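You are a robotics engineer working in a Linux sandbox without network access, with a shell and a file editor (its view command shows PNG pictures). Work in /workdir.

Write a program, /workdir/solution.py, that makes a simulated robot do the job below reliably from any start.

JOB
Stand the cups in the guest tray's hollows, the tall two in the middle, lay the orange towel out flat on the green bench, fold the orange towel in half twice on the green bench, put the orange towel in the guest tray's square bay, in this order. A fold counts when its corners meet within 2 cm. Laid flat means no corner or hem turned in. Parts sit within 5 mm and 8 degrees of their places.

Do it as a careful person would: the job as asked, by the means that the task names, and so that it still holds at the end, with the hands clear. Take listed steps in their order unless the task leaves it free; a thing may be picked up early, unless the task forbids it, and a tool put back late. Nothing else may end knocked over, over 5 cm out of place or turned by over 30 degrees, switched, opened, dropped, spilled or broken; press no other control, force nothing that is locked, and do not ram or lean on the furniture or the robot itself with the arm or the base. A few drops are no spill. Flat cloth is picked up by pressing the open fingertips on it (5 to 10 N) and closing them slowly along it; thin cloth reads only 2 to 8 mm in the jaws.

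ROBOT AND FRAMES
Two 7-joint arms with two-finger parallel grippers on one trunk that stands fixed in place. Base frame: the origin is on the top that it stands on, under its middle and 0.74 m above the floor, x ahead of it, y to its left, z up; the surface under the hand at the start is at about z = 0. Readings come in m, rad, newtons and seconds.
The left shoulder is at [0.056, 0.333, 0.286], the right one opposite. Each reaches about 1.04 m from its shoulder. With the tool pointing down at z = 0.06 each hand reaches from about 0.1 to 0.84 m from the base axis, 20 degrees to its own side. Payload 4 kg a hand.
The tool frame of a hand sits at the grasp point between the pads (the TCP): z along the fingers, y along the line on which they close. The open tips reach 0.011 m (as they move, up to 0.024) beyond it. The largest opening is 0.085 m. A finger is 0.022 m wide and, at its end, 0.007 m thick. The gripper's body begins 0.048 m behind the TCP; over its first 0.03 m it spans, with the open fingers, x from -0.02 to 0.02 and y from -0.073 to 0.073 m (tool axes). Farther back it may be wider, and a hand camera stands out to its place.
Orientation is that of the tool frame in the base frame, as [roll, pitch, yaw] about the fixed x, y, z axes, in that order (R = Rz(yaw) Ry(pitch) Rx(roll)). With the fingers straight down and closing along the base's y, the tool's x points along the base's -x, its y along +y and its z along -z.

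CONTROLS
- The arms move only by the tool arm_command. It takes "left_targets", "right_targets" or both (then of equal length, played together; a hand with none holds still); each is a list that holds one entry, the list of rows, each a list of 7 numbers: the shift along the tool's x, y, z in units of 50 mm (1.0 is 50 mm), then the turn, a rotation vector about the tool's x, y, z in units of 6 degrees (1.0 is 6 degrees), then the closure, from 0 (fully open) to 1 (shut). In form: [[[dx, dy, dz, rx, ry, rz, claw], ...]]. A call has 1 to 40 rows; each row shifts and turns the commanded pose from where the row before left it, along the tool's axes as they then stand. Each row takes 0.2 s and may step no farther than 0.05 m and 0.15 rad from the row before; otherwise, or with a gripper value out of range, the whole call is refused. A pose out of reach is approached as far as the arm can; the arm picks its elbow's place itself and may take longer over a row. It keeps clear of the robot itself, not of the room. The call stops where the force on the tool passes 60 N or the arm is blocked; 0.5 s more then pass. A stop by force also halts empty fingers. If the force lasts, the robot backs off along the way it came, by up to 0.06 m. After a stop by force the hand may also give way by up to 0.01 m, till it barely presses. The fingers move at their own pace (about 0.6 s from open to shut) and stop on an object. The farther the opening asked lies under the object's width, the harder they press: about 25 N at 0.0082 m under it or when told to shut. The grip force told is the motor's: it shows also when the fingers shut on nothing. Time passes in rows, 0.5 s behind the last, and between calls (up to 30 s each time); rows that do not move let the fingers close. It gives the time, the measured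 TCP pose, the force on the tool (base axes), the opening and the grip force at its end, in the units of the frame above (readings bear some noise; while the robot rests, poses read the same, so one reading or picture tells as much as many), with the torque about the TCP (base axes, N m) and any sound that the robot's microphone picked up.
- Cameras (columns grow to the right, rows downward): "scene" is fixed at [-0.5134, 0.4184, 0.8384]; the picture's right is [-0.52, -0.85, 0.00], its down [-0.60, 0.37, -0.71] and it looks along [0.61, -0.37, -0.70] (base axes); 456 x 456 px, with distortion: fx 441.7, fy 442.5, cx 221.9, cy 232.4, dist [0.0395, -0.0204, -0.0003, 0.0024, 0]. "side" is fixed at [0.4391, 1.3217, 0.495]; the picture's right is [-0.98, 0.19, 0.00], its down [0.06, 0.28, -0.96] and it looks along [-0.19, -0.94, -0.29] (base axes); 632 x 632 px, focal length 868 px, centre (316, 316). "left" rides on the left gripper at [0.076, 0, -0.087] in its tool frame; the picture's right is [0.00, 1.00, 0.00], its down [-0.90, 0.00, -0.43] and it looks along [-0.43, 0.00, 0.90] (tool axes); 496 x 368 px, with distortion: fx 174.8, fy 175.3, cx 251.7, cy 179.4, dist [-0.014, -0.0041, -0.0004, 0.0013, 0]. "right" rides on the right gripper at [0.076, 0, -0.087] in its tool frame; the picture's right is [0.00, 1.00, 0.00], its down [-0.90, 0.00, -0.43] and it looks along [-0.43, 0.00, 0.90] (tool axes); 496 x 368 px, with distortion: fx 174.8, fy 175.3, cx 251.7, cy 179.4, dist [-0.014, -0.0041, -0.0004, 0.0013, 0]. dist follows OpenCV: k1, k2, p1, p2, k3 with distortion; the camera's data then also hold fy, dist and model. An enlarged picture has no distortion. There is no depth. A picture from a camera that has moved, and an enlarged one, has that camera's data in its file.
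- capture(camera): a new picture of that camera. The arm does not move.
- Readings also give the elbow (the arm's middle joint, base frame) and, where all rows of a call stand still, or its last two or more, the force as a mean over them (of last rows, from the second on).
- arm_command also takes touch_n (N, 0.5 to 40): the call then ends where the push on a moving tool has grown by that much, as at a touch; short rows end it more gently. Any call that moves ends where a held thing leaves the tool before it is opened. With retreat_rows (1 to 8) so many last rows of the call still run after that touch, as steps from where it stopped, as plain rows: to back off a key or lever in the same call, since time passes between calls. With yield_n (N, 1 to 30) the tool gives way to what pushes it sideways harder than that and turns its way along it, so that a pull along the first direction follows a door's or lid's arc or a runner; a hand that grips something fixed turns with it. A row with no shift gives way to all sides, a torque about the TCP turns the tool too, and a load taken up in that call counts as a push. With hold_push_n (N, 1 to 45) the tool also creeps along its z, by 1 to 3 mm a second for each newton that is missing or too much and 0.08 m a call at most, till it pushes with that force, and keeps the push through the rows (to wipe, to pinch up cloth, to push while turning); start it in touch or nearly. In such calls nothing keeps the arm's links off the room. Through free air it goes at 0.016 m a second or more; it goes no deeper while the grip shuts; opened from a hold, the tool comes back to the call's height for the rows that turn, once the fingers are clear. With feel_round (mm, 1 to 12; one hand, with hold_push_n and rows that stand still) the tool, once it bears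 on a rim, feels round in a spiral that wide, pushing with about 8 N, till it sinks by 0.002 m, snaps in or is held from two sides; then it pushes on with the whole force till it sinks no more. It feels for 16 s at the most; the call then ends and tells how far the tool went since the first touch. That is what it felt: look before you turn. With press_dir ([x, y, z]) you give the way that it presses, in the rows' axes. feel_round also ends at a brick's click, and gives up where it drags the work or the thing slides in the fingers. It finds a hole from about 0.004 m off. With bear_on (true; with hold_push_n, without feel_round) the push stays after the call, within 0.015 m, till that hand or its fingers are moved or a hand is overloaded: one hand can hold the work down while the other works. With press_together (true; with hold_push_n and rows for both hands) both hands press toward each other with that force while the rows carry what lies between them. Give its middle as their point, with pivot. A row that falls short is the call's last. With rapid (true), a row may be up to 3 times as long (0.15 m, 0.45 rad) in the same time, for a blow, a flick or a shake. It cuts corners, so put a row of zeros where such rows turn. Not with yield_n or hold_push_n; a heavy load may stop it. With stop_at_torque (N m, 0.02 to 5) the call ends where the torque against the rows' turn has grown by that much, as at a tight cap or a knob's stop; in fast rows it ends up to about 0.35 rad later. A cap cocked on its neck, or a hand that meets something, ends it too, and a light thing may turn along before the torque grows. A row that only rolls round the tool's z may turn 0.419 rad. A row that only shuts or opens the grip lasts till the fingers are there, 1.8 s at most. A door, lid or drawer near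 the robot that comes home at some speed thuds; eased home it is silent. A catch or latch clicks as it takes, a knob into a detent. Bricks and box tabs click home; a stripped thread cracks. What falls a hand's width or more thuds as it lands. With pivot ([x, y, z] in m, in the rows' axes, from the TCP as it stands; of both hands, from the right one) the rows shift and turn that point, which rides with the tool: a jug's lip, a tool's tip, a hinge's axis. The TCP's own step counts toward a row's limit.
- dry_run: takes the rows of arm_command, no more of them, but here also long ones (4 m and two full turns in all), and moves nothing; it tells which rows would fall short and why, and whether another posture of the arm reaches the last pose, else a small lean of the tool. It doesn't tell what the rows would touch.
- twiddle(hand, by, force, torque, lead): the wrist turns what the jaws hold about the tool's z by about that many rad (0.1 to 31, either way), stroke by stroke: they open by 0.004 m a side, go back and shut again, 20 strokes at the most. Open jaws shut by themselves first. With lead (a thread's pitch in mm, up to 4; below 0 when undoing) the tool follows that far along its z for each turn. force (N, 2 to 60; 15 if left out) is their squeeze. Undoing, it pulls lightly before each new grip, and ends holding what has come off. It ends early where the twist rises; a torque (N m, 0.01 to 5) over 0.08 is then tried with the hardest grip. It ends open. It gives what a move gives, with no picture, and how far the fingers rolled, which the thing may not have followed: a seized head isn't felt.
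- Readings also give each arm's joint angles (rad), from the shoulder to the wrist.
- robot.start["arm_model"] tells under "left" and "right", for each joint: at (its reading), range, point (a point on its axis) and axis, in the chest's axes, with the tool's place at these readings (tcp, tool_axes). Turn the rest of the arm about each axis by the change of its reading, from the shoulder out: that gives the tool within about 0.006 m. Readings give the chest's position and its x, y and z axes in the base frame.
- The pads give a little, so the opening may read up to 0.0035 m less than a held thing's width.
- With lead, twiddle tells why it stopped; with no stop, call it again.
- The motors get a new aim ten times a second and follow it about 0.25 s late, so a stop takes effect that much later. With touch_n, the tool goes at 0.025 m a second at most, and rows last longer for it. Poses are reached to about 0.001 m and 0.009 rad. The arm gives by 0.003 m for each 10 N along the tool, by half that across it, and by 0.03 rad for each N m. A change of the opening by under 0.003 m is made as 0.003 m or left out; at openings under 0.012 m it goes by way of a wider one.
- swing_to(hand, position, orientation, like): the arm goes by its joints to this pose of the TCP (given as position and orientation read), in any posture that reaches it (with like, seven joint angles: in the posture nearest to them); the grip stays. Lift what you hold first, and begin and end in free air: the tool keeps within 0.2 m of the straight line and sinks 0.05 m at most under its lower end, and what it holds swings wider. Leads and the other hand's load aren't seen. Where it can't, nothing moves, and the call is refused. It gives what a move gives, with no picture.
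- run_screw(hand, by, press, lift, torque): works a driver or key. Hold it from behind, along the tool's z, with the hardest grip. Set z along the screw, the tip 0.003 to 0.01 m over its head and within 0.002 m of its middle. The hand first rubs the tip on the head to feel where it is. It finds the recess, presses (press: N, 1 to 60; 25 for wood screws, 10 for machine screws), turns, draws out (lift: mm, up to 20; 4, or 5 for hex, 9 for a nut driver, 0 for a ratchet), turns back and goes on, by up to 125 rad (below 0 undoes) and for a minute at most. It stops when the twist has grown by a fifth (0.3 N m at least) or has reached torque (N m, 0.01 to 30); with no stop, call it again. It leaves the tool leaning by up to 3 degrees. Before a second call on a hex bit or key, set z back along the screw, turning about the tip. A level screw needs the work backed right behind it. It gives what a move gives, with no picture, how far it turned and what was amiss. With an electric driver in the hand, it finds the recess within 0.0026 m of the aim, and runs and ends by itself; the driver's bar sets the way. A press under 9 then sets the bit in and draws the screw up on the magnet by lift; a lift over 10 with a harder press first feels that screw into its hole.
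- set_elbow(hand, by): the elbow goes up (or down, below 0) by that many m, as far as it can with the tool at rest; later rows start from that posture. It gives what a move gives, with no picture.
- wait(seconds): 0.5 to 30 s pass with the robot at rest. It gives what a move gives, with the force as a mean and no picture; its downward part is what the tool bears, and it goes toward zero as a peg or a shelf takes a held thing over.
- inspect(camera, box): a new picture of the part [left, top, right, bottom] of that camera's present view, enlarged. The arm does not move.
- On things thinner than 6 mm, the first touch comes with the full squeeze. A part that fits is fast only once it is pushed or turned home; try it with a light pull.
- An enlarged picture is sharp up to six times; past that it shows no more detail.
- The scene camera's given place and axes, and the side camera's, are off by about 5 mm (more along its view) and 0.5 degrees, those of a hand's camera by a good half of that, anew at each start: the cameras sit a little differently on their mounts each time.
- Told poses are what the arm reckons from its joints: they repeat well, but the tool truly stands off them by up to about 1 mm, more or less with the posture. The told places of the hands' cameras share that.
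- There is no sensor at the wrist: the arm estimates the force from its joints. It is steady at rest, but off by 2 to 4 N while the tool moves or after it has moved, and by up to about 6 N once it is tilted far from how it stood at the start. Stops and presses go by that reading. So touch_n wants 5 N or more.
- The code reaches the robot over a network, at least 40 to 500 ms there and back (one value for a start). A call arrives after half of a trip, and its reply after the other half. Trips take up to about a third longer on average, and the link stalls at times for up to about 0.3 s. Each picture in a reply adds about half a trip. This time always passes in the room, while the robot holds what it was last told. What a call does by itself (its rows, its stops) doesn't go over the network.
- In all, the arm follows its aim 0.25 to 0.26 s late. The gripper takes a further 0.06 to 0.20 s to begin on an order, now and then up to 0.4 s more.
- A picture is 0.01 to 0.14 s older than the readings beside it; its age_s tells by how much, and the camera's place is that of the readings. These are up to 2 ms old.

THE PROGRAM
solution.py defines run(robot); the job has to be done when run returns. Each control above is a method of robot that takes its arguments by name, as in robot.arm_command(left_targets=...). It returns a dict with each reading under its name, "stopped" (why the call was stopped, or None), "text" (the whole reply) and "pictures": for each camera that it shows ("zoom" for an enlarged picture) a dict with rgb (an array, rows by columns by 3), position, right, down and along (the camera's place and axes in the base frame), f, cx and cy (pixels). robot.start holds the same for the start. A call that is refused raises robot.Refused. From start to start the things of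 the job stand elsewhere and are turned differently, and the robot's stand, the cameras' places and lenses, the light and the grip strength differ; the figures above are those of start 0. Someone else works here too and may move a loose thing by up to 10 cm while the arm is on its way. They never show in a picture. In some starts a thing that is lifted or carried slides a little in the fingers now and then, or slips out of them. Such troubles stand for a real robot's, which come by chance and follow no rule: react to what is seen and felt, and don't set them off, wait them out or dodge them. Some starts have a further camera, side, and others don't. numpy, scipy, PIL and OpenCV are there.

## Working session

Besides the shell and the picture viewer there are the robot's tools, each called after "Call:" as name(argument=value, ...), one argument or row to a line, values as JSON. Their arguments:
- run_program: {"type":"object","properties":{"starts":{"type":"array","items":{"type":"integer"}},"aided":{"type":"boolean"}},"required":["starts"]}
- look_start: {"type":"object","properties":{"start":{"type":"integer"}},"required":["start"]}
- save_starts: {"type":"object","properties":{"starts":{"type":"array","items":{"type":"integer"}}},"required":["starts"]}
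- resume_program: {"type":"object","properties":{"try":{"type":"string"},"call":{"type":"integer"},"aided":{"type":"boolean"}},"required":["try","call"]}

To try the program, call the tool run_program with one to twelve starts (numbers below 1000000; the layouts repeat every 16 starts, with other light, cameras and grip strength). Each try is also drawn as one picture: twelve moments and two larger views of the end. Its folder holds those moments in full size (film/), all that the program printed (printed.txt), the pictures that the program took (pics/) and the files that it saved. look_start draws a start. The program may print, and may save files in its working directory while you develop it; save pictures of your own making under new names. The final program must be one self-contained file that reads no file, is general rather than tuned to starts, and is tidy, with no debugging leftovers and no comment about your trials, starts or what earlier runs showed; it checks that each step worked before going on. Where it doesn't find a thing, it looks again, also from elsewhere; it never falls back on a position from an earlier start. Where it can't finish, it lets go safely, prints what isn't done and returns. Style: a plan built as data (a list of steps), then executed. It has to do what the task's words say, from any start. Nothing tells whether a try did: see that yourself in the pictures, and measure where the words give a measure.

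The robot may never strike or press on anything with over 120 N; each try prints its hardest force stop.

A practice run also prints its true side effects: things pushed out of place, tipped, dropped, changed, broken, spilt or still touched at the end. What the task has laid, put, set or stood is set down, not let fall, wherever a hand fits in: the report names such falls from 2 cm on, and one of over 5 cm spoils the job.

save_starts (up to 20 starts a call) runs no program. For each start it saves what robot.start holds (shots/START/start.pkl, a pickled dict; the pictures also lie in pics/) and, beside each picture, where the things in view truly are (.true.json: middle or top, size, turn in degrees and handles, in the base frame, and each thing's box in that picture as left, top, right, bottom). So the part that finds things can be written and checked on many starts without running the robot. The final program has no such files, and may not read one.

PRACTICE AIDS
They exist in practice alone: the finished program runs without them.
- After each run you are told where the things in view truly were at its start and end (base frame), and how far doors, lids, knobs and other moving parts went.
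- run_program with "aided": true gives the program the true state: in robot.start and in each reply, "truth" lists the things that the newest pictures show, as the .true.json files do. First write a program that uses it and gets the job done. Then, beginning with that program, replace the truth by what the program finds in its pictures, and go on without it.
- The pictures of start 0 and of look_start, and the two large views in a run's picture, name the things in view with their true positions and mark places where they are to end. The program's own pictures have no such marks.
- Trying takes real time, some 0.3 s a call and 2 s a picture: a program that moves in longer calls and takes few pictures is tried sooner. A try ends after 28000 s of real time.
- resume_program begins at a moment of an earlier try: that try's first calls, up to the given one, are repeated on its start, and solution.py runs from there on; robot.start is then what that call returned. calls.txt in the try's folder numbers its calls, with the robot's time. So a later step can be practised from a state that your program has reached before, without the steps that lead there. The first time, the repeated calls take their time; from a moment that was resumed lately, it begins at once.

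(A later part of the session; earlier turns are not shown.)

Call:
run_program(
  starts=[0,1,2,3,4,6,8,9,10,11,13,15],
  aided=true,
)

```text
start 0: the program ran to its end; ended at 153 s after 65 calls; force stops 0; side effects: none; picture: runs/024_start0/film.png
truly, at the start (base frame, m): low tasting cup middle [0.213, 0.237, 0.014], turned -147.0 degrees; tall aroma cup middle [0.025, 0.18, 0.025], turned -79.0 degrees; tall aroma cup middle [0.1, 0.132, 0.025], turned 3.0 degrees; low tasting cup middle [0.183, 0.085, 0.014], turned -44.0 degrees; orange towel middle [0.408, -0.195, 0.019], its own corners [[0.423, -0.109, 0.002], [0.378, -0.175, 0.001], [0.329, -0.248, 0.001], [0.531, -0.185, 0.01]], 24% lying open; green bench top [0.345, -0.195, 0.0], turned -90.0 degrees; guest tray's square bay top [0.452, 0.23, 0.006], turned -90.0 degrees; guest tray middle [0.42, 0.23, 0.009], turned -90.0 degrees; red tape gun middle [0.254, 0.552, 0.029], turned 5.0 degrees
truly, at the end (base frame, m): low tasting cup middle [0.327, 0.318, 0.024], turned -147.0 degrees; tall aroma cup middle [0.326, 0.203, 0.035], turned -49.0 degrees; tall aroma cup middle [0.326, 0.256, 0.035], turned 3.0 degrees; low tasting cup middle [0.326, 0.142, 0.024], turned -45.0 degrees; orange towel middle [0.408, -0.195, 0.019], its own corners [[0.423, -0.109, 0.002], [0.378, -0.175, 0.001], [0.329, -0.248, 0.001], [0.531, -0.185, 0.01]], 24% lying open; green bench top [0.345, -0.195, 0.0], turned -90.0 degrees; guest tray's square bay top [0.452, 0.23, 0.006], turned -90.0 degrees; guest tray middle [0.42, 0.23, 0.009], turned -90.0 degrees; folded teal t-shirt middle [0.33, -0.61, 0.031], turned -89.0 degrees; folded teal t-shirt middle [0.34, -0.606, 0.01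], turned -91.0 degrees; teal t-shirt middle [0.629, -0.624, 0.032], its own corners (two of the hem, then the upper outer ends) [[0.611, -0.685, 0.007], [0.605, -0.625, 0.006], [0.609, -0.542, 0.006], [0.662, -0.693, 0.006]], the middle of its top edge [0.649, -0.57, 0.011], 22% lying open; bamboo basket middle [0.62, -0.63, 0.03], turned -90.0 degrees; red tape gun middle [0.254, 0.552, 0.029], turned 5.0 degrees
truly, parts that move: brown carton right wall turns from 90 (shut) to 0 (open) degrees: 2 at the start, 2 to 2 on the way, 2 at the end; brown carton back bottom flap turns from 90 (shut) to 0 (open) degrees: 0 at the start, 0 to 0 on the way, 0 at the end; brown carton back wall turns from 90 (shut) to 0 (open) degrees: 178 at the start, 178 to 178 on the way, 178 at the end; brown carton right top flap turns from 90 (shut) to 0 (open) degrees: -0 at the start, -0 to -0 on the way, -0 at the end; brown carton right bottom flap turns from 90 (shut) to 0 (open) degrees: -0 at the start, -0 to -0 on the way, -0 at the end

start 1: the program ran to its end; ended at 143 s after 64 calls; force stops 0; side effects: none; picture: runs/024_start1/film.png
truly, at the start (base frame, m): low tasting cup middle [0.133, 0.248, 0.014], turned -149.0 degrees; tall aroma cup middle [0.181, -0.034, 0.025], turned 55.0 degrees; tall aroma cup middle [0.242, 0.065, 0.025], turned -85.0 degrees; low tasting cup middle [0.092, 0.129, 0.014], turned 173.0 degrees; orange towel middle [0.336, -0.192, 0.019], its own corners [[0.345, -0.106, 0.002], [0.309, -0.172, 0.001], [0.254, -0.239, 0.002], [0.456, -0.179, 0.016]], 23% lying open; green bench top [0.345, -0.195, 0.0], turned -90.0 degrees; guest tray's square bay top [0.452, 0.23, 0.006], turned -90.0 degrees;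 guest tray middle [0.42, 0.23, 0.009], turned -90.0 degrees; red tape gun middle [0.254, 0.552, 0.029], turned 5.0 degrees
truly, at the end (base frame, m): low tasting cup middle [0.326, 0.317, 0.024], turned -149.0 degrees; tall aroma cup middle [0.326, 0.203, 0.035], turned 55.0 degrees; tall aroma cup middle [0.326, 0.257, 0.035], turned -85.0 degrees; low tasting cup middle [0.326, 0.14, 0.024], turned 173.0 degrees; orange towel middle [0.336, -0.192, 0.019], its own corners [[0.345, -0.106, 0.002], [0.309, -0.172, 0.001], [0.254, -0.239, 0.002], [0.456, -0.179, 0.016]], 23% lying open; green bench top [0.345, -0.195, 0.0], turned -90.0 degrees; guest tray's square bay top [0.452, 0.23, 0.006], turned -90.0 degrees; guest tray middle [0.42, 0.23, 0.009], turned -90.0 degrees; folded teal t-shirt middle [0.33, -0.61, 0.031], turned -89.0 degrees; folded teal t-shirt middle [0.34, -0.606, 0.01], turned -91.0 degrees; teal t-shirt middle [0.629, -0.624, 0.032], its own corners (two of the hem, then the upper outer ends) [[0.611, -0.685, 0.007], [0.605, -0.625, 0.006], [0.609, -0.542, 0.006], [0.662, -0.693, 0.006]], the middle of its top edge [0.649, -0.57, 0.011], 22% lying open; bamboo basket middle [0.62, -0.63, 0.03], turned -90.0 degrees; red tape gun middle [0.254, 0.552, 0.029], turned 5.0 degrees
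truly, parts that move: brown carton right wall turns from 90 (shut) to 0 (open) degrees: 2 at the start, 2 to 2 on the way, 2 at the end; brown carton back wall turns from 90 (shut) to 0 (open) degrees: 178 at the start, 178 to 178 on the way, 178 at the end; brown carton right top flap turns from 90 (shut) to 0 (open) degrees: -0 at the start, -0 to -0 on the way, -0 at the end; brown carton back top flap turns from 90 (shut) to 0 (open) degrees: 0 at the start, 0 to 0 on the way, 0 at the end; brown carton right bottom flap turns from 90 (shut) to 0 (open) degrees: -0 at the start, -0 to -0 on the way, -0 at the end; brown carton back bottom flap turns from 90 (shut) to 0 (open) degrees: 0 at the start, 0 to 0 on the way, 0 at the end

start 2: the program ran to its end; ended at 128 s after 62 calls; force stops 0; side effects: none; picture: runs/024_start2/film.png
truly, at the start (base frame, m): low tasting cup middle [0.198, 0.125, 0.014], turned -149.0 degrees; tall aroma cup middle [0.091, 0.174, 0.025], turned 32.0 degrees; tall aroma cup middle [0.287, 0.072, 0.025], turned 93.0 degrees; low tasting cup middle [0.204, 0.282, 0.014], turned 76.0 degrees; orange towel middle [0.385, -0.156, 0.018], its own corners [[0.338, -0.055, 0.001], [0.353, -0.145, 0.001], [0.357, -0.294, 0.002], [0.469, -0.095, 0.021]], 23% lying open; green bench top [0.345, -0.195, 0.0], turned -90.0 degrees; guest tray's square bay top [0.452, 0.23, 0.006], turned -90.0 degrees; guest tray middle [0.42, 0.23, 0.009], turned -90.0 degrees; red tape gun middle [0.254, 0.552, 0.029], turned 5.0 degrees
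truly, at the end (base frame, m): low tasting cup middle [0.326, 0.142, 0.024], turned -150.0 degrees; tall aroma cup middle [0.326, 0.203, 0.035], turned 25.0 degrees; tall aroma cup middle [0.326, 0.258, 0.035], turned 93.0 degrees; low tasting cup middle [0.326, 0.318, 0.024], turned 76.0 degrees; orange towel middle [0.385, -0.156, 0.018], its own corners [[0.338, -0.055, 0.001], [0.353, -0.145, 0.001], [0.357, -0.294, 0.002], [0.469, -0.095, 0.021]], 23% lying open; green bench top [0.345, -0.195, 0.0], turned -90.0 degrees; guest tray's square bay top [0.452, 0.23, 0.006], turned -90.0 degrees; guest tray middle [0.42, 0.23, 0.009], turned -90.0 degrees; folded teal t-shirt middle [0.33, -0.61, 0.031], turned -89.0 degrees; folded teal t-shirt middle [0.34, -0.606, 0.01], turned -91.0 degrees; teal t-shirt middle [0.629, -0.624, 0.032], its own corners (two of the hem, then the upper outer ends) [[0.611, -0.685, 0.007], [0.605, -0.625, 0.006], [0.609, -0.542, 0.006], [0.662, -0.693, 0.006]], the middle of its top edge [0.649, -0.57, 0.011], 22% lying open; bamboo basket middle [0.62, -0.63, 0.03], turned -90.0 degrees; red tape gun middle [0.254, 0.552, 0.029], turned 5.0 degrees
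truly, parts that move: brown carton right wall turns from 90 (shut) to 0 (open) degrees: 2 at the start, 2 to 2 on the way, 2 at the end; brown carton back bottom flap turns from 90 (shut) to 0 (open) degrees: 0 at the start, 0 to 0 on the way, 0 at the end; brown carton back wall turns from 90 (shut) to 0 (open) degrees: 178 at the start, 178 to 178 on the way, 178 at the end; brown carton right top flap turns from 90 (shut) to 0 (open) degrees: -0 at the start, -0 to -0 on the way, -0 at the end; brown carton right bottom flap turns from 90 (shut) to 0 (open) degrees: -0 at the start, -0 to -0 on the way, -0 at the end

start 3: the program ran to its end; ended at 137 s after 65 calls; force stops 0; side effects: none; picture: runs/024_start3/film.png
truly, at the start (base frame, m): low tasting cup middle [0.157, 0.306, 0.014], turned 104.0 degrees; tall aroma cup middle [0.23, 0.166, 0.025], turned 24.0 degrees; tall aroma cup middle [0.235, 0.059, 0.025], turned -28.0 degrees; low tasting cup middle [0.072, 0.091, 0.014], turned -93.0 degrees; orange towel middle [0.428, -0.257, 0.017], its own corners [[0.43, -0.169, 0.003], [0.402, -0.239, 0.001], [0.343, -0.33, 0.004], [0.536, -0.221, 0.013]], 25% lying open; green bench top [0.345, -0.195, 0.0], turned -90.0 degrees; guest tray's square bay top [0.452, 0.23, 0.006], turned -90.0 degrees; guest tray middle [0.42, 0.23, 0.009], turned -90.0 degrees; red tape gun middle [0.253, 0.552, 0.029], turned 5.0 degrees; leaflet middle [0.603, 0.775, 0.133], turned -90.0 degrees
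truly, at the end (base frame, m): low tasting cup middle [0.327, 0.318, 0.024], turned 104.0 degrees; tall aroma cup middle [0.326, 0.257, 0.035], turned 24.0 degrees; tall aroma cup middle [0.327, 0.203, 0.035], turned -28.0 degrees; low tasting cup middle [0.326, 0.142, 0.024], turned -93.0 degrees; orange towel middle [0.428, -0.257, 0.017], its own corners [[0.43, -0.169, 0.003], [0.402, -0.239, 0.001], [0.343, -0.33, 0.004], [0.536, -0.221, 0.013]], 25% lying open; green bench top [0.345, -0.195, 0.0], turned -90.0 degrees; guest tray's square bay top [0.452, 0.23, 0.006], turned -90.0 degrees; guest tray middle [0.42, 0.23, 0.009], turned -90.0 degrees; folded teal t-shirt middle [0.33, -0.61, 0.031], turned -89.0 degrees; folded teal t-shirt middle [0.34, -0.606, 0.01], turned -91.0 degrees; teal t-shirt middle [0.629, -0.624, 0.032], its own corners (two of the hem, then the upper outer ends) [[0.611, -0.685, 0.007], [0.606, -0.625, 0.006], [0.609, -0.542, 0.006], [0.662, -0.693, 0.006]], the middle of its top edge [0.649, -0.57, 0.011], 22% lying open; bamboo basket middle [0.62, -0.63, 0.03], turned -90.0 degrees; red tape gun middle [0.253, 0.552, 0.029], turned 5.0 degrees
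truly, parts that move: brown carton right wall turns from 90 (shut) to 0 (open) degrees: 2 at the start, 2 to 2 on the way, 2 at the end; brown carton back wall turns from 90 (shut) to 0 (open) degrees: 178 at the start, 178 to 178 on the way, 178 at the end; brown carton right top flap turns from 90 (shut) to 0 (open) degrees: -0 at the start, -0 to -0 on the way, -0 at the end; brown carton back top flap turns from 90 (shut) to 0 (open) degrees: 0 at the start, 0 to 0 on the way, 0 at the end; brown carton right bottom flap turns from 90 (shut) to 0 (open) degrees: -0 at the start, -0 to -0 on the way, -0 at the end; brown carton back bottom flap turns from 90 (shut) to 0 (open) degrees: 0 at the start, 0 to 0 on the way, 0 at the end

start 4: the program ran to its end; ended at 118 s after 64 calls; force stops 0; side effects: none; picture: runs/024_start4/film.png
truly, at the start (base frame, m): low tasting cup middle [0.155, 0.342, 0.014], turned 88.0 degrees; tall aroma cup middle [0.181, 0.006, 0.025], turned 109.0 degrees; tall aroma cup middle [0.198, 0.269, 0.025], turned -162.0 degrees; low tasting cup middle [0.084, 0.056, 0.014], turned 172.0 degrees; orange towel middle [0.407, -0.25, 0.018], its own corners [[0.402, -0.143, 0.001], [0.374, -0.229, 0.001], [0.336, -0.345, 0.019], [0.503, -0.209, 0.019]], 24% lying open; green bench top [0.345, -0.195, 0.0], turned -90.0 degrees; guest tray's square bay top [0.452, 0.23, 0.006], turned -90.0 degrees; guest tray middle [0.42, 0.23, 0.009], turned -90.0 degrees; red tape gun middle [0.253, 0.552, 0.029], turned 5.0 degrees
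truly, at the end (base frame, m): low tasting cup middle [0.328, 0.317, 0.024], turned 100.0 degrees; tall aroma cup middle [0.327, 0.202, 0.035], turned 110.0 degrees; tall aroma cup middle [0.326, 0.257, 0.035], turned -163.0 degrees; low tasting cup middle [0.326, 0.142, 0.024], turned -128.0 degrees; orange towel middle [0.407, -0.25, 0.018], its own corners [[0.402, -0.143, 0.001], [0.374, -0.229, 0.001], [0.336, -0.345, 0.019], [0.503, -0.209, 0.019]], 24% lying open; green bench top [0.345, -0.195, 0.0], turned -90.0 degrees; guest tray's square bay top [0.452, 0.23, 0.006], turned -90.0 degrees; guest tray middle [0.42, 0.23, 0.009], turned -90.0 degrees; folded teal t-shirt middle [0.33, -0.61, 0.031], turned -89.0 degrees; folded teal t-shirt middle [0.34, -0.606, 0.01], turned -91.0 degrees; teal t-shirt middle [0.629, -0.624, 0.032], its own corners (two of the hem, then the upper outer ends) [[0.611, -0.685, 0.007], [0.606, -0.625, 0.006], [0.609, -0.542, 0.006], [0.662, -0.693, 0.006]], the middle of its top edge [0.649, -0.57, 0.011], 22% lying open; bamboo basket middle [0.62, -0.63, 0.03], turned -90.0 degrees; red tape gun middle [0.253, 0.552, 0.029], turned 5.0 degrees
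truly, parts that move: brown carton right wall turns from 90 (shut) to 0 (open) degrees: 2 at the start, 2 to 2 on the way, 2 at the end; brown carton back bottom flap turns from 90 (shut) to 0 (open) degrees: 0 at the start, 0 to 0 on the way, 0 at the end; brown carton back wall turns from 90 (shut) to 0 (open) degrees: 178 at the start, 178 to 178 on the way, 178 at the end; brown carton back top flap turns from 90 (shut) to 0 (open) degrees: 0 at the start, 0 to 0 on the way, 0 at the end; brown carton right top flap turns from 90 (shut) to 0 (open) degrees: -0 at the start, -0 to -0 on the way, -0 at the end; brown carton right bottom flap turns from 90 (shut) to 0 (open) degrees: -0 at the start, -0 to -0 on the way, -0 at the end

start 6: the program ran to its end; ended at 138 s after 67 calls; force stops 0; side effects: none; picture: runs/024_start6/film.png
truly, at the start (base frame, m): low tasting cup middle [0.107, -0.014, 0.014], turned 161.0 degrees; tall aroma cup middle [0.186, 0.227, 0.025], turned 178.0 degrees; tall aroma cup middle [0.198, 0.129, 0.025], turned 159.0 degrees; low tasting cup middle [0.073, 0.232, 0.014], turned -43.0 degrees; orange towel middle [0.369, -0.172, 0.018], its own corners [[0.337, -0.09, 0.007], [0.342, -0.167, 0.001], [0.315, -0.268, 0.002], [0.453, -0.103, 0.011]], 24% lying open; green bench top [0.295, -0.195, 0.0], turned -90.0 degrees; guest tray's square bay top [0.402, 0.23, 0.006], turned -90.0 degrees; guest tray middle [0.37, 0.23, 0.009], turned -90.0 degrees
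truly, at the end (base frame, m): low tasting cup middle [0.277, 0.318, 0.024], turned 161.0 degrees; tall aroma cup middle [0.276, 0.257, 0.035], turned 178.0 degrees; tall aroma cup middle [0.276, 0.202, 0.035], turned 129.0 degrees; low tasting cup middle [0.278, 0.142, 0.024], turned -11.0 degrees; orange towel middle [0.369, -0.172, 0.018], its own corners [[0.337, -0.09, 0.007], [0.342, -0.167, 0.001], [0.315, -0.268, 0.002], [0.453, -0.103, 0.011]], 24% lying open; green bench top [0.295, -0.195, 0.0], turned -90.0 degrees; guest tray's square bay top [0.402, 0.23, 0.006], turned -90.0 degrees; guest tray middle [0.37, 0.23, 0.009], turned -90.0 degrees; folded teal t-shirt middle [0.28, -0.61, 0.031], turned -89.0 degrees; folded teal t-shirt middle [0.29, -0.606, 0.01], turned -91.0 degrees; teal t-shirt middle [0.579, -0.624, 0.032], its own corners (two of the hem, then the upper outer ends) [[0.561, -0.685, 0.007], [0.555, -0.625, 0.006], [0.559, -0.542, 0.006], [0.612, -0.693, 0.006]], the middle of its top edge [0.599, -0.57, 0.011], 22% lying open; bamboo basket middle [0.57, -0.63, 0.03], turned -90.0 degrees; red tape gun middle [0.204, 0.552, 0.029], turned 5.0 degrees
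truly, parts that move: brown carton right wall turns from 90 (shut) to 0 (open) degrees: 2 at the start, 2 to 2 on the way, 2 at the end; brown carton right bottom flap turns from 90 (shut) to 0 (open) degrees: -0 at the start, -0 to -0 on the way, -0 at the end; brown carton back wall turns from 90 (shut) to 0 (open) degrees: 178 at the start, 178 to 178 on the way, 178 at the end; brown carton back top flap turns from 90 (shut) to 0 (open) degrees: 0 at the start, 0 to 0 on the way, 0 at the end; brown carton right top flap turns from 90 (shut) to 0 (open) degrees: -0 at the start, -0 to -0 on the way, -0 at the end

start 8: the program ran to its end; ended at 138 s after 64 calls; force stops 0; side effects: none; picture: runs/024_start8/film.png
truly, at the start (base frame, m): low tasting cup middle [0.143, 0.087, 0.014], turned -16.0 degrees; tall aroma cup middle [0.12, 0.219, 0.025], turned -80.0 degrees; tall aroma cup middle [0.179, -0.005, 0.025], turned 155.0 degrees; low tasting cup middle [0.161, 0.307, 0.014], turned 129.0 degrees; orange towel middle [0.356, -0.185, 0.018], its own corners [[0.305, -0.062, 0.001], [0.328, -0.16, 0.001], [0.296, -0.224, 0.001], [0.478, -0.173, 0.006]], 25% lying open; green bench top [0.345, -0.195, 0.0], turned -90.0 degrees; guest tray's square bay top [0.452, 0.23, 0.006], turned -90.0 degrees; guest tray middle [0.42, 0.23, 0.009], turned -90.0 degrees; red tape gun middle [0.254, 0.552, 0.029], turned 5.0 degrees
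truly, at the end (base frame, m): low tasting cup middle [0.327, 0.142, 0.024], turned -16.0 degrees; tall aroma cup middle [0.327, 0.257, 0.035], turned -80.0 degrees; tall aroma cup middle [0.327, 0.203, 0.035], turned 155.0 degrees; low tasting cup middle [0.326, 0.318, 0.024], turned 129.0 degrees; orange towel middle [0.356, -0.185, 0.018], its own corners [[0.305, -0.062, 0.001], [0.328, -0.16, 0.001], [0.296, -0.224, 0.001], [0.478, -0.173, 0.006]], 25% lying open; green bench top [0.345, -0.195, 0.0], turned -90.0 degrees; guest tray's square bay top [0.452, 0.23, 0.006], turned -90.0 degrees; guest tray middle [0.42, 0.23, 0.009], turned -90.0 degrees; folded teal t-shirt middle [0.33, -0.61, 0.031], turned -89.0 degrees; folded teal t-shirt middle [0.34, -0.606, 0.01], turned -91.0 degrees; teal t-shirt middle [0.629, -0.624, 0.032], its own corners (two of the hem, then the upper outer ends) [[0.611, -0.685, 0.007], [0.605, -0.625, 0.006], [0.609, -0.542, 0.006], [0.662, -0.693, 0.006]], the middle of its top edge [0.649, -0.57, 0.011], 22% lying open; bamboo basket middle [0.62, -0.63, 0.03], turned -90.0 degrees; red tape gun middle [0.254, 0.552, 0.029], turned 5.0 degrees
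truly, parts that move: brown carton right wall turns from 90 (shut) to 0 (open) degrees: 2 at the start, 2 to 2 on the way, 2 at the end; brown carton back wall turns from 90 (shut) to 0 (open) degrees: 178 at the start, 178 to 178 on the way, 178 at the end; brown carton back top flap turns from 90 (shut) to 0 (open) degrees: 0 at the start, 0 to 0 on the way, 0 at the end; brown carton back bottom flap turns from 90 (shut) to 0 (open) degrees: 0 at the start, 0 to 0 on the way, 0 at the end; brown carton right top flap turns from 90 (shut) to 0 (open) degrees: -0 at the start, -0 to -0 on the way, -0 at the end; brown carton right bottom flap turns from 90 (shut) to 0 (open) degrees: -0 at the start, -0 to -0 on the way, -0 at the end
failed

start 9: the program ran to its end; ended at 129 s after 63 calls; force stops 0; side effects: none; picture: runs/024_start9/film.png
truly, at the start (base frame, m): low tasting cup middle [0.191, 0.261, 0.014], turned -74.0 degrees; tall aroma cup middle [0.0, 0.462, 0.025], turned 96.0 degrees; tall aroma cup middle [0.106, 0.231, 0.025], turned -10.0 degrees; low tasting cup middle [0.168, 0.39, 0.014], turned 50.0 degrees; orange towel middle [0.414, -0.021, 0.017], its own corners [[0.418, 0.065, 0.002], [0.388, -0.004, 0.001], [0.332, -0.101, 0.004], [0.522, 0.005, 0.018]], 23% lying open; green bench top [0.295, -0.045, 0.0], turned -90.0 degrees; guest tray's square bay top [0.402, 0.38, 0.006], turned -90.0 degrees; red tape gun middle [0.204, 0.702, 0.029], turned 5.0 degrees; guest tray middle [0.37, 0.38, 0.009], turned -90.0 degrees; leaflet middle [0.554, 0.925, 0.133], turned -90.0 degrees
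truly, at the end (base frame, m): low tasting cup middle [0.276, 0.292, 0.024], turned -74.0 degrees; tall aroma cup middle [0.275, 0.408, 0.035], turned 36.0 degrees; tall aroma cup middle [0.276, 0.354, 0.035], turned 90.0 degrees; low tasting cup middle [0.276, 0.469, 0.024], turned 49.0 degrees; orange towel middle [0.414, -0.021, 0.017], its own corners [[0.418, 0.065, 0.002], [0.388, -0.004, 0.001], [0.332, -0.101, 0.004], [0.522, 0.005, 0.018]], 23% lying open; green bench top [0.295, -0.045, 0.0], turned -90.0 degrees; guest tray's square bay top [0.402, 0.38, 0.006], turned -90.0 degrees; guest tray middle [0.37, 0.38, 0.009], turned -90.0 degrees; folded teal t-shirt middle [0.28, -0.46, 0.031], turned -89.0 degrees; folded teal t-shirt middle [0.29, -0.456, 0.01], turned -91.0 degrees; teal t-shirt middle [0.579, -0.474, 0.032], its own corners (two of the hem, then the upper outer ends) [[0.561, -0.535, 0.007], [0.555, -0.475, 0.006], [0.559, -0.392, 0.006], [0.612, -0.543, 0.006]], the middle of its top edge [0.599, -0.42, 0.011], 22% lying open; bamboo basket middle [0.57, -0.48, 0.03], turned -90.0 degrees; red tape gun middle [0.204, 0.702, 0.029], turned 5.0 degrees

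start 10: the program ran to its end; ended at 130 s after 66 calls; force stops 0; side effects: none; picture: runs/024_start10/film.png
truly, at the start (base frame, m): low tasting cup middle [0.24, 0.305, 0.014], turned 94.0 degrees; tall aroma cup middle [0.233, 0.245, 0.025], turned -179.0 degrees; tall aroma cup middle [0.215, 0.121, 0.025], turned -152.0 degrees; low tasting cup middle [0.048, 0.151, 0.014], turned 37.0 degrees; orange towel middle [0.375, -0.149, 0.015], its own corners [[0.401, -0.065, 0.002], [0.353, -0.127, 0.001], [0.272, -0.215, 0.001], [0.48, -0.139, 0.002]], 24% lying open; green bench top [0.345, -0.195, 0.0], turned -90.0 degrees; guest tray's square bay top [0.452, 0.23, 0.006], turned -90.0 degrees; guest tray middle [0.42, 0.23, 0.009], turned -90.0 degrees
truly, at the end (base frame, m): low tasting cup middle [0.174, 0.366, 0.014], turned 89.0 degrees; tall aroma cup middle [0.326, 0.257, 0.035], turned 171.0 degrees; tall aroma cup middle [0.326, 0.202, 0.035], turned -152.0 degrees; low tasting cup middle [0.327, 0.141, 0.024], turned 36.0 degrees; orange towel middle [0.375, -0.149, 0.015], its own corners [[0.401, -0.065, 0.002], [0.353, -0.127, 0.001], [0.272, -0.215, 0.001], [0.48, -0.139, 0.002]], 24% lying open; green bench top [0.345, -0.195, 0.0], turned -90.0 degrees; guest tray's square bay top [0.452, 0.23, 0.006], turned -90.0 degrees; guest tray middle [0.42, 0.23, 0.009], turned -90.0 degrees; folded teal t-shirt middle [0.33, -0.61, 0.031], turned -89.0 degrees; folded teal t-shirt middle [0.34, -0.606, 0.01], turned -91.0 degrees; teal t-shirt middle [0.629, -0.624, 0.032], its own corners (two of the hem, then the upper outer ends) [[0.611, -0.685, 0.007], [0.605, -0.625, 0.006], [0.609, -0.542, 0.006], [0.662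, -0.693, 0.006]], the middle of its top edge [0.649, -0.57, 0.011], 22% lying open; bamboo basket middle [0.62, -0.63, 0.03], turned -90.0 degrees; red tape gun middle [0.254, 0.552, 0.029], turned 5.0 degrees
truly, parts that move: brown carton right bottom flap turns from 90 (shut) to 0 (open) degrees: -0 at the start, -0 to -0 on the way, -0 at the end; brown carton right wall turns from 90 (shut) to 0 (open) degrees: 2 at the start, 2 to 2 on the way, 2 at the end; brown carton back bottom flap turns from 90 (shut) to 0 (open) degrees: 0 at the start, 0 to 0 on the way, 0 at the end; brown carton back wall turns from 90 (shut) to 0 (open) degrees: 178 at the start, 178 to 178 on the way, 178 at the end

start 11: the program ran to its end; ended at 145 s after 63 calls; force stops 0; side effects: none; picture: runs/024_start11/film.png
truly, at the start (base frame, m): low tasting cup middle [0.223, 0.268, 0.014], turned 44.0 degrees; tall aroma cup middle [0.183, 0.14, 0.025], turned 34.0 degrees; tall aroma cup middle [0.124, 0.246, 0.025], turned -144.0 degrees; low tasting cup middle [0.176, 0.352, 0.014], turned 161.0 degrees; orange towel middle [0.395, -0.206, 0.016], its own corners [[0.389, -0.121, 0.002], [0.363, -0.194, 0.001], [0.32, -0.302, 0.004], [0.495, -0.159, 0.002]], 25% lying open; green bench top [0.345, -0.145, 0.0], turned -90.0 degrees; guest tray's square bay top [0.452, 0.28, 0.006], turned -90.0 degrees; guest tray middle [0.42, 0.28, 0.009], turned -90.0 degrees; red tape gun middle [0.254, 0.602, 0.029], turned 5.0 degrees
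truly, at the end (base frame, m): low tasting cup middle [0.326, 0.192, 0.024], turned 45.0 degrees; tall aroma cup middle [0.326, 0.254, 0.035], turned 34.0 degrees; tall aroma cup middle [0.326, 0.306, 0.035], turned -144.0 degrees; low tasting cup middle [0.327, 0.369, 0.024], turned 161.0 degrees; orange towel middle [0.395, -0.206, 0.016], its own corners [[0.389, -0.121, 0.002], [0.363, -0.194, 0.001], [0.32, -0.302, 0.004], [0.495, -0.159, 0.002]], 25% lying open; green bench top [0.345, -0.145, 0.0], turned -90.0 degrees; guest tray's square bay top [0.452, 0.28, 0.006], turned -90.0 degrees; guest tray middle [0.42, 0.28, 0.009], turned -90.0 degrees; folded teal t-shirt middle [0.33, -0.56, 0.031], turned -89.0 degrees; folded teal t-shirt middle [0.34, -0.556, 0.01], turned -91.0 degrees; teal t-shirt middle [0.629, -0.574, 0.032], its own corners (two of the hem, then the upper outer ends) [[0.611, -0.635, 0.007], [0.605, -0.575, 0.006], [0.609, -0.492, 0.006], [0.662, -0.643, 0.006]], the middle of its top edge [0.649, -0.52, 0.011], 22% lying open; bamboo basket middle [0.62, -0.58, 0.03], turned -90.0 degrees; red tape gun middle [0.254, 0.602, 0.029], turned 5.0 degrees
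truly, parts that move: brown carton right wall turns from 90 (shut) to 0 (open) degrees: 2 at the start, 2 to 2 on the way, 2 at the end; brown carton back bottom flap turns from 90 (shut) to 0 (open) degrees: 0 at the start, 0 to 0 on the way, 0 at the end; brown carton back wall turns from 90 (shut) to 0 (open) degrees: 178 at the start, 178 to 178 on the way, 178 at the end; brown carton right top flap turns from 90 (shut) to 0 (open) degrees: -0 at the start, -0 to -0 on the way, -0 at the end

start 13: the program ran to its end; ended at 144 s after 65 calls; force stops 0; side effects: none; picture: runs/024_start13/film.png
truly, at the start (base frame, m): low tasting cup middle [0.24, 0.276, 0.014], turned 13.0 degrees; tall aroma cup middle [0.108, 0.136, 0.025], turned 127.0 degrees; tall aroma cup middle [0.174, 0.03, 0.025], turned 34.0 degrees; low tasting cup middle [0.16, 0.224, 0.014], turned 24.0 degrees; orange towel middle [0.418, -0.179, 0.018], its own corners [[0.454, -0.099, 0.002], [0.402, -0.154, 0.001], [0.318, -0.194, 0.003], [0.532, -0.206, 0.01]], 22% lying open; green bench top [0.345, -0.195, 0.0], turned -90.0 degrees; guest tray's square bay top [0.452, 0.23, 0.006], turned -90.0 degrees; guest tray middle [0.42, 0.23, 0.009], turned -90.0 degrees; red tape gun middle [0.254, 0.552, 0.029], turned 5.0 degrees
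truly, at the end (base frame, m): low tasting cup middle [0.326, 0.317, 0.024], turned 12.0 degrees; tall aroma cup middle [0.327, 0.203, 0.035], turned 127.0 degrees; tall aroma cup middle [0.326, 0.258, 0.035], turned 34.0 degrees; low tasting cup middle [0.326, 0.141, 0.024], turned 24.0 degrees; orange towel middle [0.418, -0.179, 0.018], its own corners [[0.454, -0.099, 0.002], [0.402, -0.154, 0.001], [0.318, -0.194, 0.003], [0.532, -0.206, 0.01]], 22% lying open; green bench top [0.345, -0.195, 0.0], turned -90.0 degrees; guest tray's square bay top [0.452, 0.23, 0.006], turned -90.0 degrees; guest tray middle [0.42, 0.23, 0.009], turned -90.0 degrees; folded teal t-shirt middle [0.33, -0.61, 0.031], turned -89.0 degrees; folded teal t-shirt middle [0.34, -0.606, 0.01], turned -91.0 degrees; teal t-shirt middle [0.629, -0.624, 0.032], its own corners (two of the hem, then the upper outer ends) [[0.611, -0.685, 0.007], [0.605, -0.625, 0.006], [0.609, -0.542, 0.006], [0.662, -0.693, 0.006]], the middle of its top edge [0.649, -0.57, 0.011], 22% lying open; bamboo basket middle [0.62, -0.63, 0.03], turned -90.0 degrees; red tape gun middle [0.254, 0.552, 0.029], turned 5.0 degrees
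truly, parts that move: brown carton right wall turns from 90 (shut) to 0 (open) degrees: 2 at the start, 2 to 2 on the way, 2 at the end; brown carton back bottom flap turns from 90 (shut) to 0 (open) degrees: 0 at the start, 0 to 0 on the way, 0 at the end; brown carton back wall turns from 90 (shut) to 0 (open) degrees: 178 at the start, 178 to 178 on the way, 178 at the end; brown carton back top flap turns from 90 (shut) to 0 (open) degrees: 0 at the start, 0 to 0 on the way, 0 at the end; brown carton right top flap turns from 90 (shut) to 0 (open) degrees: -0 at the start, -0 to -0 on the way, -0 at the end; brown carton right bottom flap turns from 90 (shut) to 0 (open) degrees: -0 at the start, -0 to -0 on the way, -0 at the end

start 15: the program ran to its end; ended at 131 s after 63 calls; force stops 0; side effects: none; picture: runs/024_start15/film.png
truly, at the start (base frame, m): low tasting cup middle [0.245, 0.298, 0.014], turned 175.0 degrees; tall aroma cup middle [0.085, 0.063, 0.025], turned -29.0 degrees; tall aroma cup middle [0.151, 0.117, 0.025], turned -134.0 degrees; low tasting cup middle [0.176, 0.314, 0.014], turned 89.0 degrees; orange towel middle [0.383, -0.254, 0.018], its own corners [[0.402, -0.169, 0.003], [0.361, -0.23, 0.001], [0.295, -0.314, 0.004], [0.503, -0.266, 0.013]], 23% lying open; green bench top [0.345, -0.195, 0.0], turned -90.0 degrees; guest tray's square bay top [0.452, 0.23, 0.006], turned -90.0 degrees; guest tray middle [0.42, 0.23, 0.009], turned -90.0 degrees; red tape gun middle [0.254, 0.552, 0.029], turned 5.0 degrees; leaflet middle [0.604, 0.775, 0.133], turned -90.0 degrees
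truly, at the end (base frame, m): low tasting cup middle [0.327, 0.142, 0.024], turned 170.0 degrees; tall aroma cup middle [0.327, 0.203, 0.035], turned -38.0 degrees; tall aroma cup middle [0.326, 0.258, 0.035], turned -134.0 degrees; low tasting cup middle [0.327, 0.318, 0.024], turned 88.0 degrees; orange towel middle [0.383, -0.254, 0.018], its own corners [[0.402, -0.169, 0.003], [0.361, -0.23, 0.001], [0.295, -0.314, 0.004], [0.503, -0.266, 0.013]], 23% lying open; green bench top [0.345, -0.195, 0.0], turned -90.0 degrees; guest tray's square bay top [0.452, 0.23, 0.006], turned -90.0 degrees; guest tray middle [0.42, 0.23, 0.009], turned -90.0 degrees; folded teal t-shirt middle [0.33, -0.61, 0.031], turned -89.0 degrees; folded teal t-shirt middle [0.34, -0.606, 0.01], turned -91.0 degrees; teal t-shirt middle [0.629, -0.624, 0.032], its own corners (two of the hem, then the upper outer ends) [[0.611, -0.685, 0.007], [0.605, -0.625, 0.006], [0.609, -0.542, 0.006], [0.662, -0.693, 0.006]], the middle of its top edge [0.649, -0.57, 0.011], 22% lying open; bamboo basket middle [0.62, -0.63, 0.03], turned -90.0 degrees; red tape gun middle [0.254, 0.552, 0.029], turned 5.0 degrees
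truly, parts that move: brown carton right bottom flap turns from 90 (shut) to 0 (open) degrees: -0 at the start, -0 to -0 on the way, -0 at the end; brown carton right wall turns from 90 (shut) to 0 (open) degrees: 2 at the start, 2 to 2 on the way, 2 at the end; brown carton back bottom flap turns from 90 (shut) to 0 (open) degrees: 0 at the start, 0 to 0 on the way, 0 at the end; brown carton back wall turns from 90 (shut) to 0 (open) degrees: 178 at the start, 178 to 178 on the way, 178 at the end
```

```bash
cd /workdir; python3 - <<'P'
import glob,re,ast,numpy as np
for d in sorted(glob.glob('runs/024_start*'),key=lambda d:int(d.split('start')[1])):
    out=[d.split('start')[1]+':']; last=''
    for l in open(d+'/log.txt'):
        if l.startswith('MOVE '): out.append('\n   '+l.split()[1][0]+' L'+l.split()[-3][:5])
        elif l.startswith('W '): out.append(l.split()[1][3:])
        elif l.startswith('PUT'): out.append(l.strip()+' F'+re.search(r'F(\[.*?\])',last)[1])
        elif l.startswith(('MOVED','TOUCH','LOST','NOPLAN')) or 'Trouble:' in l: out.append(l.strip()+(last[:400] if 'Trouble' in l else ''))
        elif l.startswith('CUPS over'):
            C=ast.literal_eval(l[10:]); out.append(str([(c[1][2],c[2]) for c in C if c[0]!='g' and c[1][2] not in(0.014,0.025,0.024,0.035)]))
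        if l.startswith('  t'): last=l
    print(*out)
P
grep -A3 -B3 MOVED runs/024_start10/log.txt | cut -c1-330; grep -c set_ runs/024_*/calls.txt | tr '\n' ' '
```

```text
0: 
   l L23.0 468 [(0.041, 1)] 468 PUT True 0.0011 F[-0.5,0.3,-0.1] 
   t L35.0 347 [(0.05, 0)] 347 PUT True 0.002 F[-1.0,0.2,-0.5] 
   t L16.0 351 [(0.052, 1)] 351 PUT True 0.0014 F[0.5,-0.2,1.2] 
   l L0.0 468 [(0.041, 0)] 468 PUT True 0.0004 F[0.0,-0.5,1.4]
1: 
   l L35.0 477 [(0.041, 0)] 477 PUT True 0.0007 F[0.0,-2.5,0.4] 
   t L0.0 355 [(0.051, 0)] 355 PUT True 0.002 F[-1.8,0.0,0.1] 
   t L0.0 352 [(0.052, 0)] 352 PUT True 0.0013 F[-0.9,-0.6,0.7] 
   l L-16.0 477 [(0.042, 0)] 477 PUT True 0.0003 F[-2.3,-2.9,0.6]
2: 
   l L-23.0 468 [(0.041, 0)] 468 PUT True 0.0003 F[0.6,0.5,2.0] 
   t L0.0 356 [(0.051, 0)] 356 PUT True 0.002 F[-0.8,-0.2,2.4] 
   l L8.0 476 [(0.041, 0)] 476 PUT True 0.0006 F[0.3,0.4,2.2] 
   t L-23.0 356 [(0.051, 1)] 351 PUT True 0.0019 F[1.1,1.2,1.0]
3: 
   l L40.0 468 [(0.042, 0)] 468 PUT True 0.0002 F[3.2,1.7,5.2] 
   t L8.0 352 [(0.051, 0)] 352 PUT True 0.0017 F[-1.6,-2.2,2.0] 
   l L35.0 472 [(0.041, 0)] 472 PUT True 0.0011 F[5.8,0.9,6.7] 
   t L0.0 356 [(0.051, 0)] 356 PUT True 0.0018 F[3.3,-1.1,2.0]
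4: 
   t L-23.0 355 [(0.052, 0)] 355 PUT True 0.0015 F[0.8,-2.5,3.7] 
   t L0.0 343 [(0.051, 1)] 343 PUT True 0.0029 F[0.1,-1.1,1.7] 
   l L40.0 464 [(0.041, 3)] 464 PUT True 0.0007 F[0.4,-1.3,1.4] 
   l L35.0 475 [(0.04, 0)] 475 PUT True 0.0017 F[0.0,0.1,-1.9]
6: 
   l L-16.0 476 [(0.042, 0)] 476 PUT True 0.0005 F[-1.7,-2.6,2.0] 
   t L23.0 348 [(0.052, 1)] 348 PUT True 0.0016 F[0.0,-0.2,0.7] 
   l L40.0 476 [(0.041, 1)] 476 PUT True 0.0016 F[0.4,-1.8,2.0] 
   t L-8.0 348 [(0.052, 0)] 348 PUT True 0.0014 F[-0.4,-0.6,2.5]
8: 
   t L0.0 355 [(0.052, 1)] 355 PUT True 0.0007 F[0.4,0.3,-0.1] 
   l L35.0 464 [(0.041, 1)] 464 PUT True 0.0006 F[-0.2,-0.3,0.3] 
   t L35.0 343 [(0.052, 0)] 343 PUT True 0.001 F[1.9,-0.2,-0.1] 
   l L8.0 468 [(0.042, 0)] 468 PUT True 0.0001 F[-1.4,-0.5,0.0] <run_path>.Trouble: an arm did not get to its pose  t 137.4 arm | l [0.3432,0.1782,0.1734] F[0.7,-0.8,1.2] w0.0796 g0.0 ez0.32 q[-0.2,1.5,-2.2,2.1,-2.0,-2.1,3.1] | r [0.3805,-0.4799,0.2314] F[-1.3,2.1,-0.7] w0.085 g0.1 ez0.70 q[-0.7,0.2,-0.3,1.9,0.1,1.0,2.8]  {'left hand out of reach, approached as far as the arm can': 'row 27 (row 27: joint 6, 7 at its end (1 is at the shoulder); short by 0.006 m and 0.105 rad)'}

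9: 
   t L35.0 353 [(0.053, 0)] 353 PUT True 0.0012 F[-0.9,-0.2,3.1] 
   l L-23.0 469 [(0.041, 0)] 469 PUT True 0.0013 F[0.4,0.4,1.6] 
   l L35.0 475 [(0.041, 1)] 475 PUT True 0.0008 F[-0.4,1.7,2.8] 
   t L40.0 356 [(0.05, 0)] 356 PUT True 0.0021 F[2.5,0.7,3.7]
10: 
   l L23.0 395 [] 395 PUT False -0.0032 F[-1.9,0.9,1.2] 
   t L16.0 355 [(0.052, 1)] 355 PUT True 0.0013 F[-1.2,0.6,1.1] 
   t L8.0 355 [(0.052, 0)] 355 PUT True 0.0013 F[-0.9,0.1,2.1] 
   l L-23.0 475 [(0.041, 0)] 475 PUT True 0.0012 F[-1.4,0.6,2.0]
11: 
   l L23.0 472 [(0.042, 0)] 472 PUT True 0.0009 F[0.0,-0.9,2.6] 
   t L40.0 352 [(0.051, 1)] 352 PUT True 0.0019 F[0.9,2.1,0.2] 
   t L8.0 356 [(0.052, 1)] 356 PUT True 0.0009 F[0.2,1.4,1.1] 
   l L35.0 464 [(0.041, 1)] 464 PUT True 0.0008 F[-0.5,0.2,0.0]
13: 
   l L16.0 462 [(0.041, 1)] 462 PUT True 0.0007 F[1.0,-0.1,2.0] 
   t L0.0 355 [(0.051, 0)] 355 PUT True 0.0013 F[-0.2,0.1,2.2] 
   l L-23.0 474 [(0.041, 0)] 474 PUT True 0.0011 F[0.2,-1.6,4.0] 
   t L16.0 348 [(0.051, 1)] 348 PUT True 0.0009 F[-0.3,-1.3,3.7]
15: 
   l L16.0 467 [(0.042, 0)] 461 PUT True 0.0003 F[0.5,0.6,2.4] 
   l L35.0 477 [(0.042, 0)] 477 PUT True 0.0006 F[0.6,-0.8,2.7] 
   t L8.0 355 [(0.051, 1)] 355 PUT True 0.0016 F[-0.2,0.1,2.4] 
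   t L0.0 355 [(0.054, 1)] 347 PUT True 0.0002 F[0.3,-0.1,1.4]
runs/024_start0/calls.txt:2 runs/024_start1/calls.txt:2 runs/024_start10/calls.txt:3 runs/024_start11/calls.txt:1 runs/024_start13/calls.txt:1 runs/024_start15/calls.txt:2 runs/024_start2/calls.txt:1 runs/024_start3/calls.txt:2 runs/024_start4/calls.txt:2 runs/024_start6/calls.txt:4 runs/024_start8/calls.txt:3 runs/024_start9/calls.txt:1 
```

```bash
cd /workdir; sed -n '/^MOVE low \[0.24/,/^MOVE tall/p' runs/024_start10/log.txt | sed 's/| r .*q\[[^]]*\]//' | cut -c1-260; ls runs/024_start10; grep -h '^  t' runs/024_start8/log.txt | sed 's/| r .*//' | awk '{print $2,$3,$5,$NF}' | tail -32
```

```text
MOVE low [0.24, 0.305] [0.326, 0.318] 23.0 45.0 45.0
  t 45.5 arm | l [0.2622,0.3267,0.101] F[-1.2,0.5,0.9] w0.0675 g0.0 ez0.67 q[-0.3,0.4,-0.0,2.3,-0.2,0.8,2.8]   
CUPS hover [('l', [0.24, 0.305, 0.014], 0), ('t', [0.233, 0.245, 0.025], 0), ('t', [0.215, 0.121, 0.025], 0), ('l', [0.048, 0.151, 0.014], 0), ('g', [0.42, 0.23, 0.009], 0)]
  t 49.0 arm | l [0.2417,0.3072,0.0344] F[-1.3,0.5,0.9] w0.0675 g0.0 ez0.63 q[-0.4,0.6,-0.2,2.4,-0.2,0.5,2.7]   
  t 50.6 arm | l [0.244,0.3089,0.0388] F[-1.9,-0.3,-1.1] w0.0395 g0.0 ez0.63 q[-0.4,0.6,-0.3,2.4,-0.1,0.5,2.7]   
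W 0.0395
CUPS shut [('l', [0.174, 0.366, 0.014], 0), ('t', [0.233, 0.245, 0.025], 0), ('t', [0.215, 0.121, 0.025], 0), ('l', [0.048, 0.151, 0.014], 0), ('g', [0.42, 0.23, 0.009], 0)]
  t 53.6 arm | l [0.33,0.3215,0.0655] F[-2.1,0.3,0.5] w0.0395 g0.0 ez0.63 q[-0.4,0.6,-0.2,2.1,-0.1,0.8,2.6]   
CUPS over [('l', [0.174, 0.366, 0.014], 0), ('t', [0.233, 0.245, 0.025], 0), ('t', [0.215, 0.121, 0.025], 0), ('l', [0.048, 0.151, 0.014], 0), ('g', [0.42, 0.23, 0.009], 0)]
W 0.0395
  t 54.4 arm | l [0.33,0.3214,0.0606] F[-1.0,-0.1,0.3] w0.0395 g0.0 ez0.63 q[-0.4,0.6,-0.2,2.1,-0.1,0.8,2.6]   
  t 56.8 arm | l [0.3295,0.3215,0.0439] F[-1.9,0.9,1.2] w0.0395 g0.0 ez0.62 q[-0.4,0.7,-0.2,2.1,-0.1,0.7,2.6]   
PUT False -0.0032
CUPS down [('l', [0.174, 0.366, 0.014], 0), ('t', [0.233, 0.245, 0.025], 0), ('t', [0.215, 0.121, 0.025], 0), ('l', [0.048, 0.151, 0.014], 0), ('g', [0.42, 0.23, 0.009], 0)]
  t 58.4 arm | l [0.3473,0.3398,0.1032] F[-1.9,0.5,-1.2] w0.0605 g0.0 ez0.65 q[-0.4,0.5,-0.3,2.0,-0.1,0.9,2.6]   
CUPS placed [('l', [0.174, 0.366, 0.014], 0), ('t', [0.233, 0.245, 0.025], 0), ('t', [0.215, 0.121, 0.025], 0), ('l', [0.048, 0.151, 0.014], 0), ('g', [0.42, 0.23, 0.009], 0)]
MOVE tall [0.233, 0.245] [0.326, 0.257] 16.0 305.0 295.0
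calls.txt
film
film.png
k01_tray.pkl
k02_tray.pkl
k03_tray.pkl
k04_tray.pkl
k05_wide.pkl
k06_survey.pkl
k07_surveyz.pkl
k08_survey.pkl
k09_surveyz.pkl
k10_survey.pkl
k11_surveyz.pkl
k12_hover.pkl
k13_held.pkl
k14_placed.pkl
k15_hover.pkl
k16_held.pkl
k17_placed.pkl
k18_hover.pkl
k19_held.pkl
k20_placed.pkl
k21_hover.pkl
k22_held.pkl
k23_placed.pkl
k24_full.pkl
log.txt
pics
printed.txt
solution.py
42.2 arm l q[-0.4,-0.1,0.4,2.2,0.1,1.0,1.5]
49.4 arm l q[0.9,0.5,-0.4,2.1,0.3,0.7,1.0]
52.9 arm l q[1.0,0.6,-0.3,2.1,0.4,0.5,0.9]
54.7 arm l q[1.0,0.6,-0.3,2.1,0.4,0.5,0.9]
59.4 arm l q[0.1,0.5,-0.4,2.3,0.4,0.4,1.6]
60.6 arm l q[0.1,0.5,-0.4,2.3,0.5,0.4,1.6]
63.2 arm l q[0.2,0.5,-0.4,2.3,0.5,0.4,1.6]
65.0 arm l q[0.0,0.4,-0.5,2.3,0.4,0.6,1.7]
68.9 arm l q[-0.7,0.6,-0.6,2.3,0.2,1.0,2.6]
73.1 arm l q[-0.6,0.8,-0.5,2.4,0.3,0.6,2.5]
74.9 arm l q[-0.6,0.8,-0.5,2.4,0.3,0.6,2.5]
78.6 arm l q[-0.5,0.9,-0.6,1.9,0.2,1.1,2.6]
79.8 arm l q[-0.5,0.9,-0.6,1.9,0.2,1.1,2.6]
82.4 arm l q[-0.5,0.9,-0.6,1.9,0.2,1.1,2.5]
84.2 arm l q[-0.6,0.8,-0.6,1.7,0.2,1.3,2.6]
93.0 arm l q[1.5,0.5,0.1,2.2,-3.0,-1.0,0.1]
94.1 set l q[1.5,0.5,0.1,2.2,-3.0,-1.0,0.2]
97.8 arm l q[1.4,0.7,-0.1,2.4,-2.9,-0.7,-0.0]
100.0 arm l q[1.3,0.7,-0.1,2.4,-2.8,-0.7,-0.1]
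104.3 arm l q[0.8,0.6,0.1,2.2,-2.6,-0.8,0.4]
105.6 arm l q[0.8,0.6,0.1,2.2,-2.5,-0.8,0.4]
108.2 arm l q[0.8,0.7,0.1,2.2,-2.5,-0.8,0.3]
110.0 arm l q[0.8,0.6,-0.0,2.1,-2.6,-1.0,0.4]
114.0 arm l q[1.1,0.4,-0.3,2.3,-2.8,-0.6,0.4]
115.0 set l q[1.1,0.4,-0.3,2.3,-2.8,-0.6,0.4]
118.8 arm l q[1.2,0.6,-0.2,2.4,-2.6,-0.4,0.3]
120.6 arm l q[1.2,0.5,-0.2,2.4,-2.6,-0.4,0.3]
124.7 arm l q[0.6,0.5,-0.3,2.2,-2.6,-0.5,0.9]
126.0 arm l q[0.6,0.5,-0.2,2.2,-2.6,-0.5,0.9]
128.6 arm l q[0.6,0.6,-0.2,2.2,-2.5,-0.5,0.9]
130.3 arm l q[0.5,0.4,-0.4,2.2,-2.7,-0.7,1.0]
137.4 arm l q[-0.2,1.5,-2.2,2.1,-2.0,-2.1,3.1]
```

```bash
cd /workdir; cat > dev/kmont.py <<'P'
import sys,glob,pickle
from PIL import Image,ImageDraw
run,ks,tags,n,S=sys.argv[1],sys.argv[2].split(','),sys.argv[3].split(','),int(sys.argv[4]),int(sys.argv[5])
fs=[f for k in ks for f in sorted(glob.glob(f'/workdir/runs/{run}_start{k}/k*.pkl')) if f[:-4].split('_')[-1] in tags]
H=S*3//4; W=Image.new('RGB',(n*S,H*((len(fs)+n-1)//n)))
for i,f in enumerate(fs):
    im=Image.fromarray(pickle.load(open(f,'rb'))['rgb']); sz=im.size; im.thumbnail((S,H),Image.LANCZOS); ImageDraw.Draw(im).text((2,2),f.split('start')[1][:-4]+str(sz),fill=(0,0,255)); W.paste(im,(S*(i%n),H*(i//n)))
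W.save('/workdir/tmp/m.png')
P
python3 dev/kmont.py 024 10 tray,wide,survey,surveyz,hover,held,placed,full 6 300
```

```text
(no output)
```

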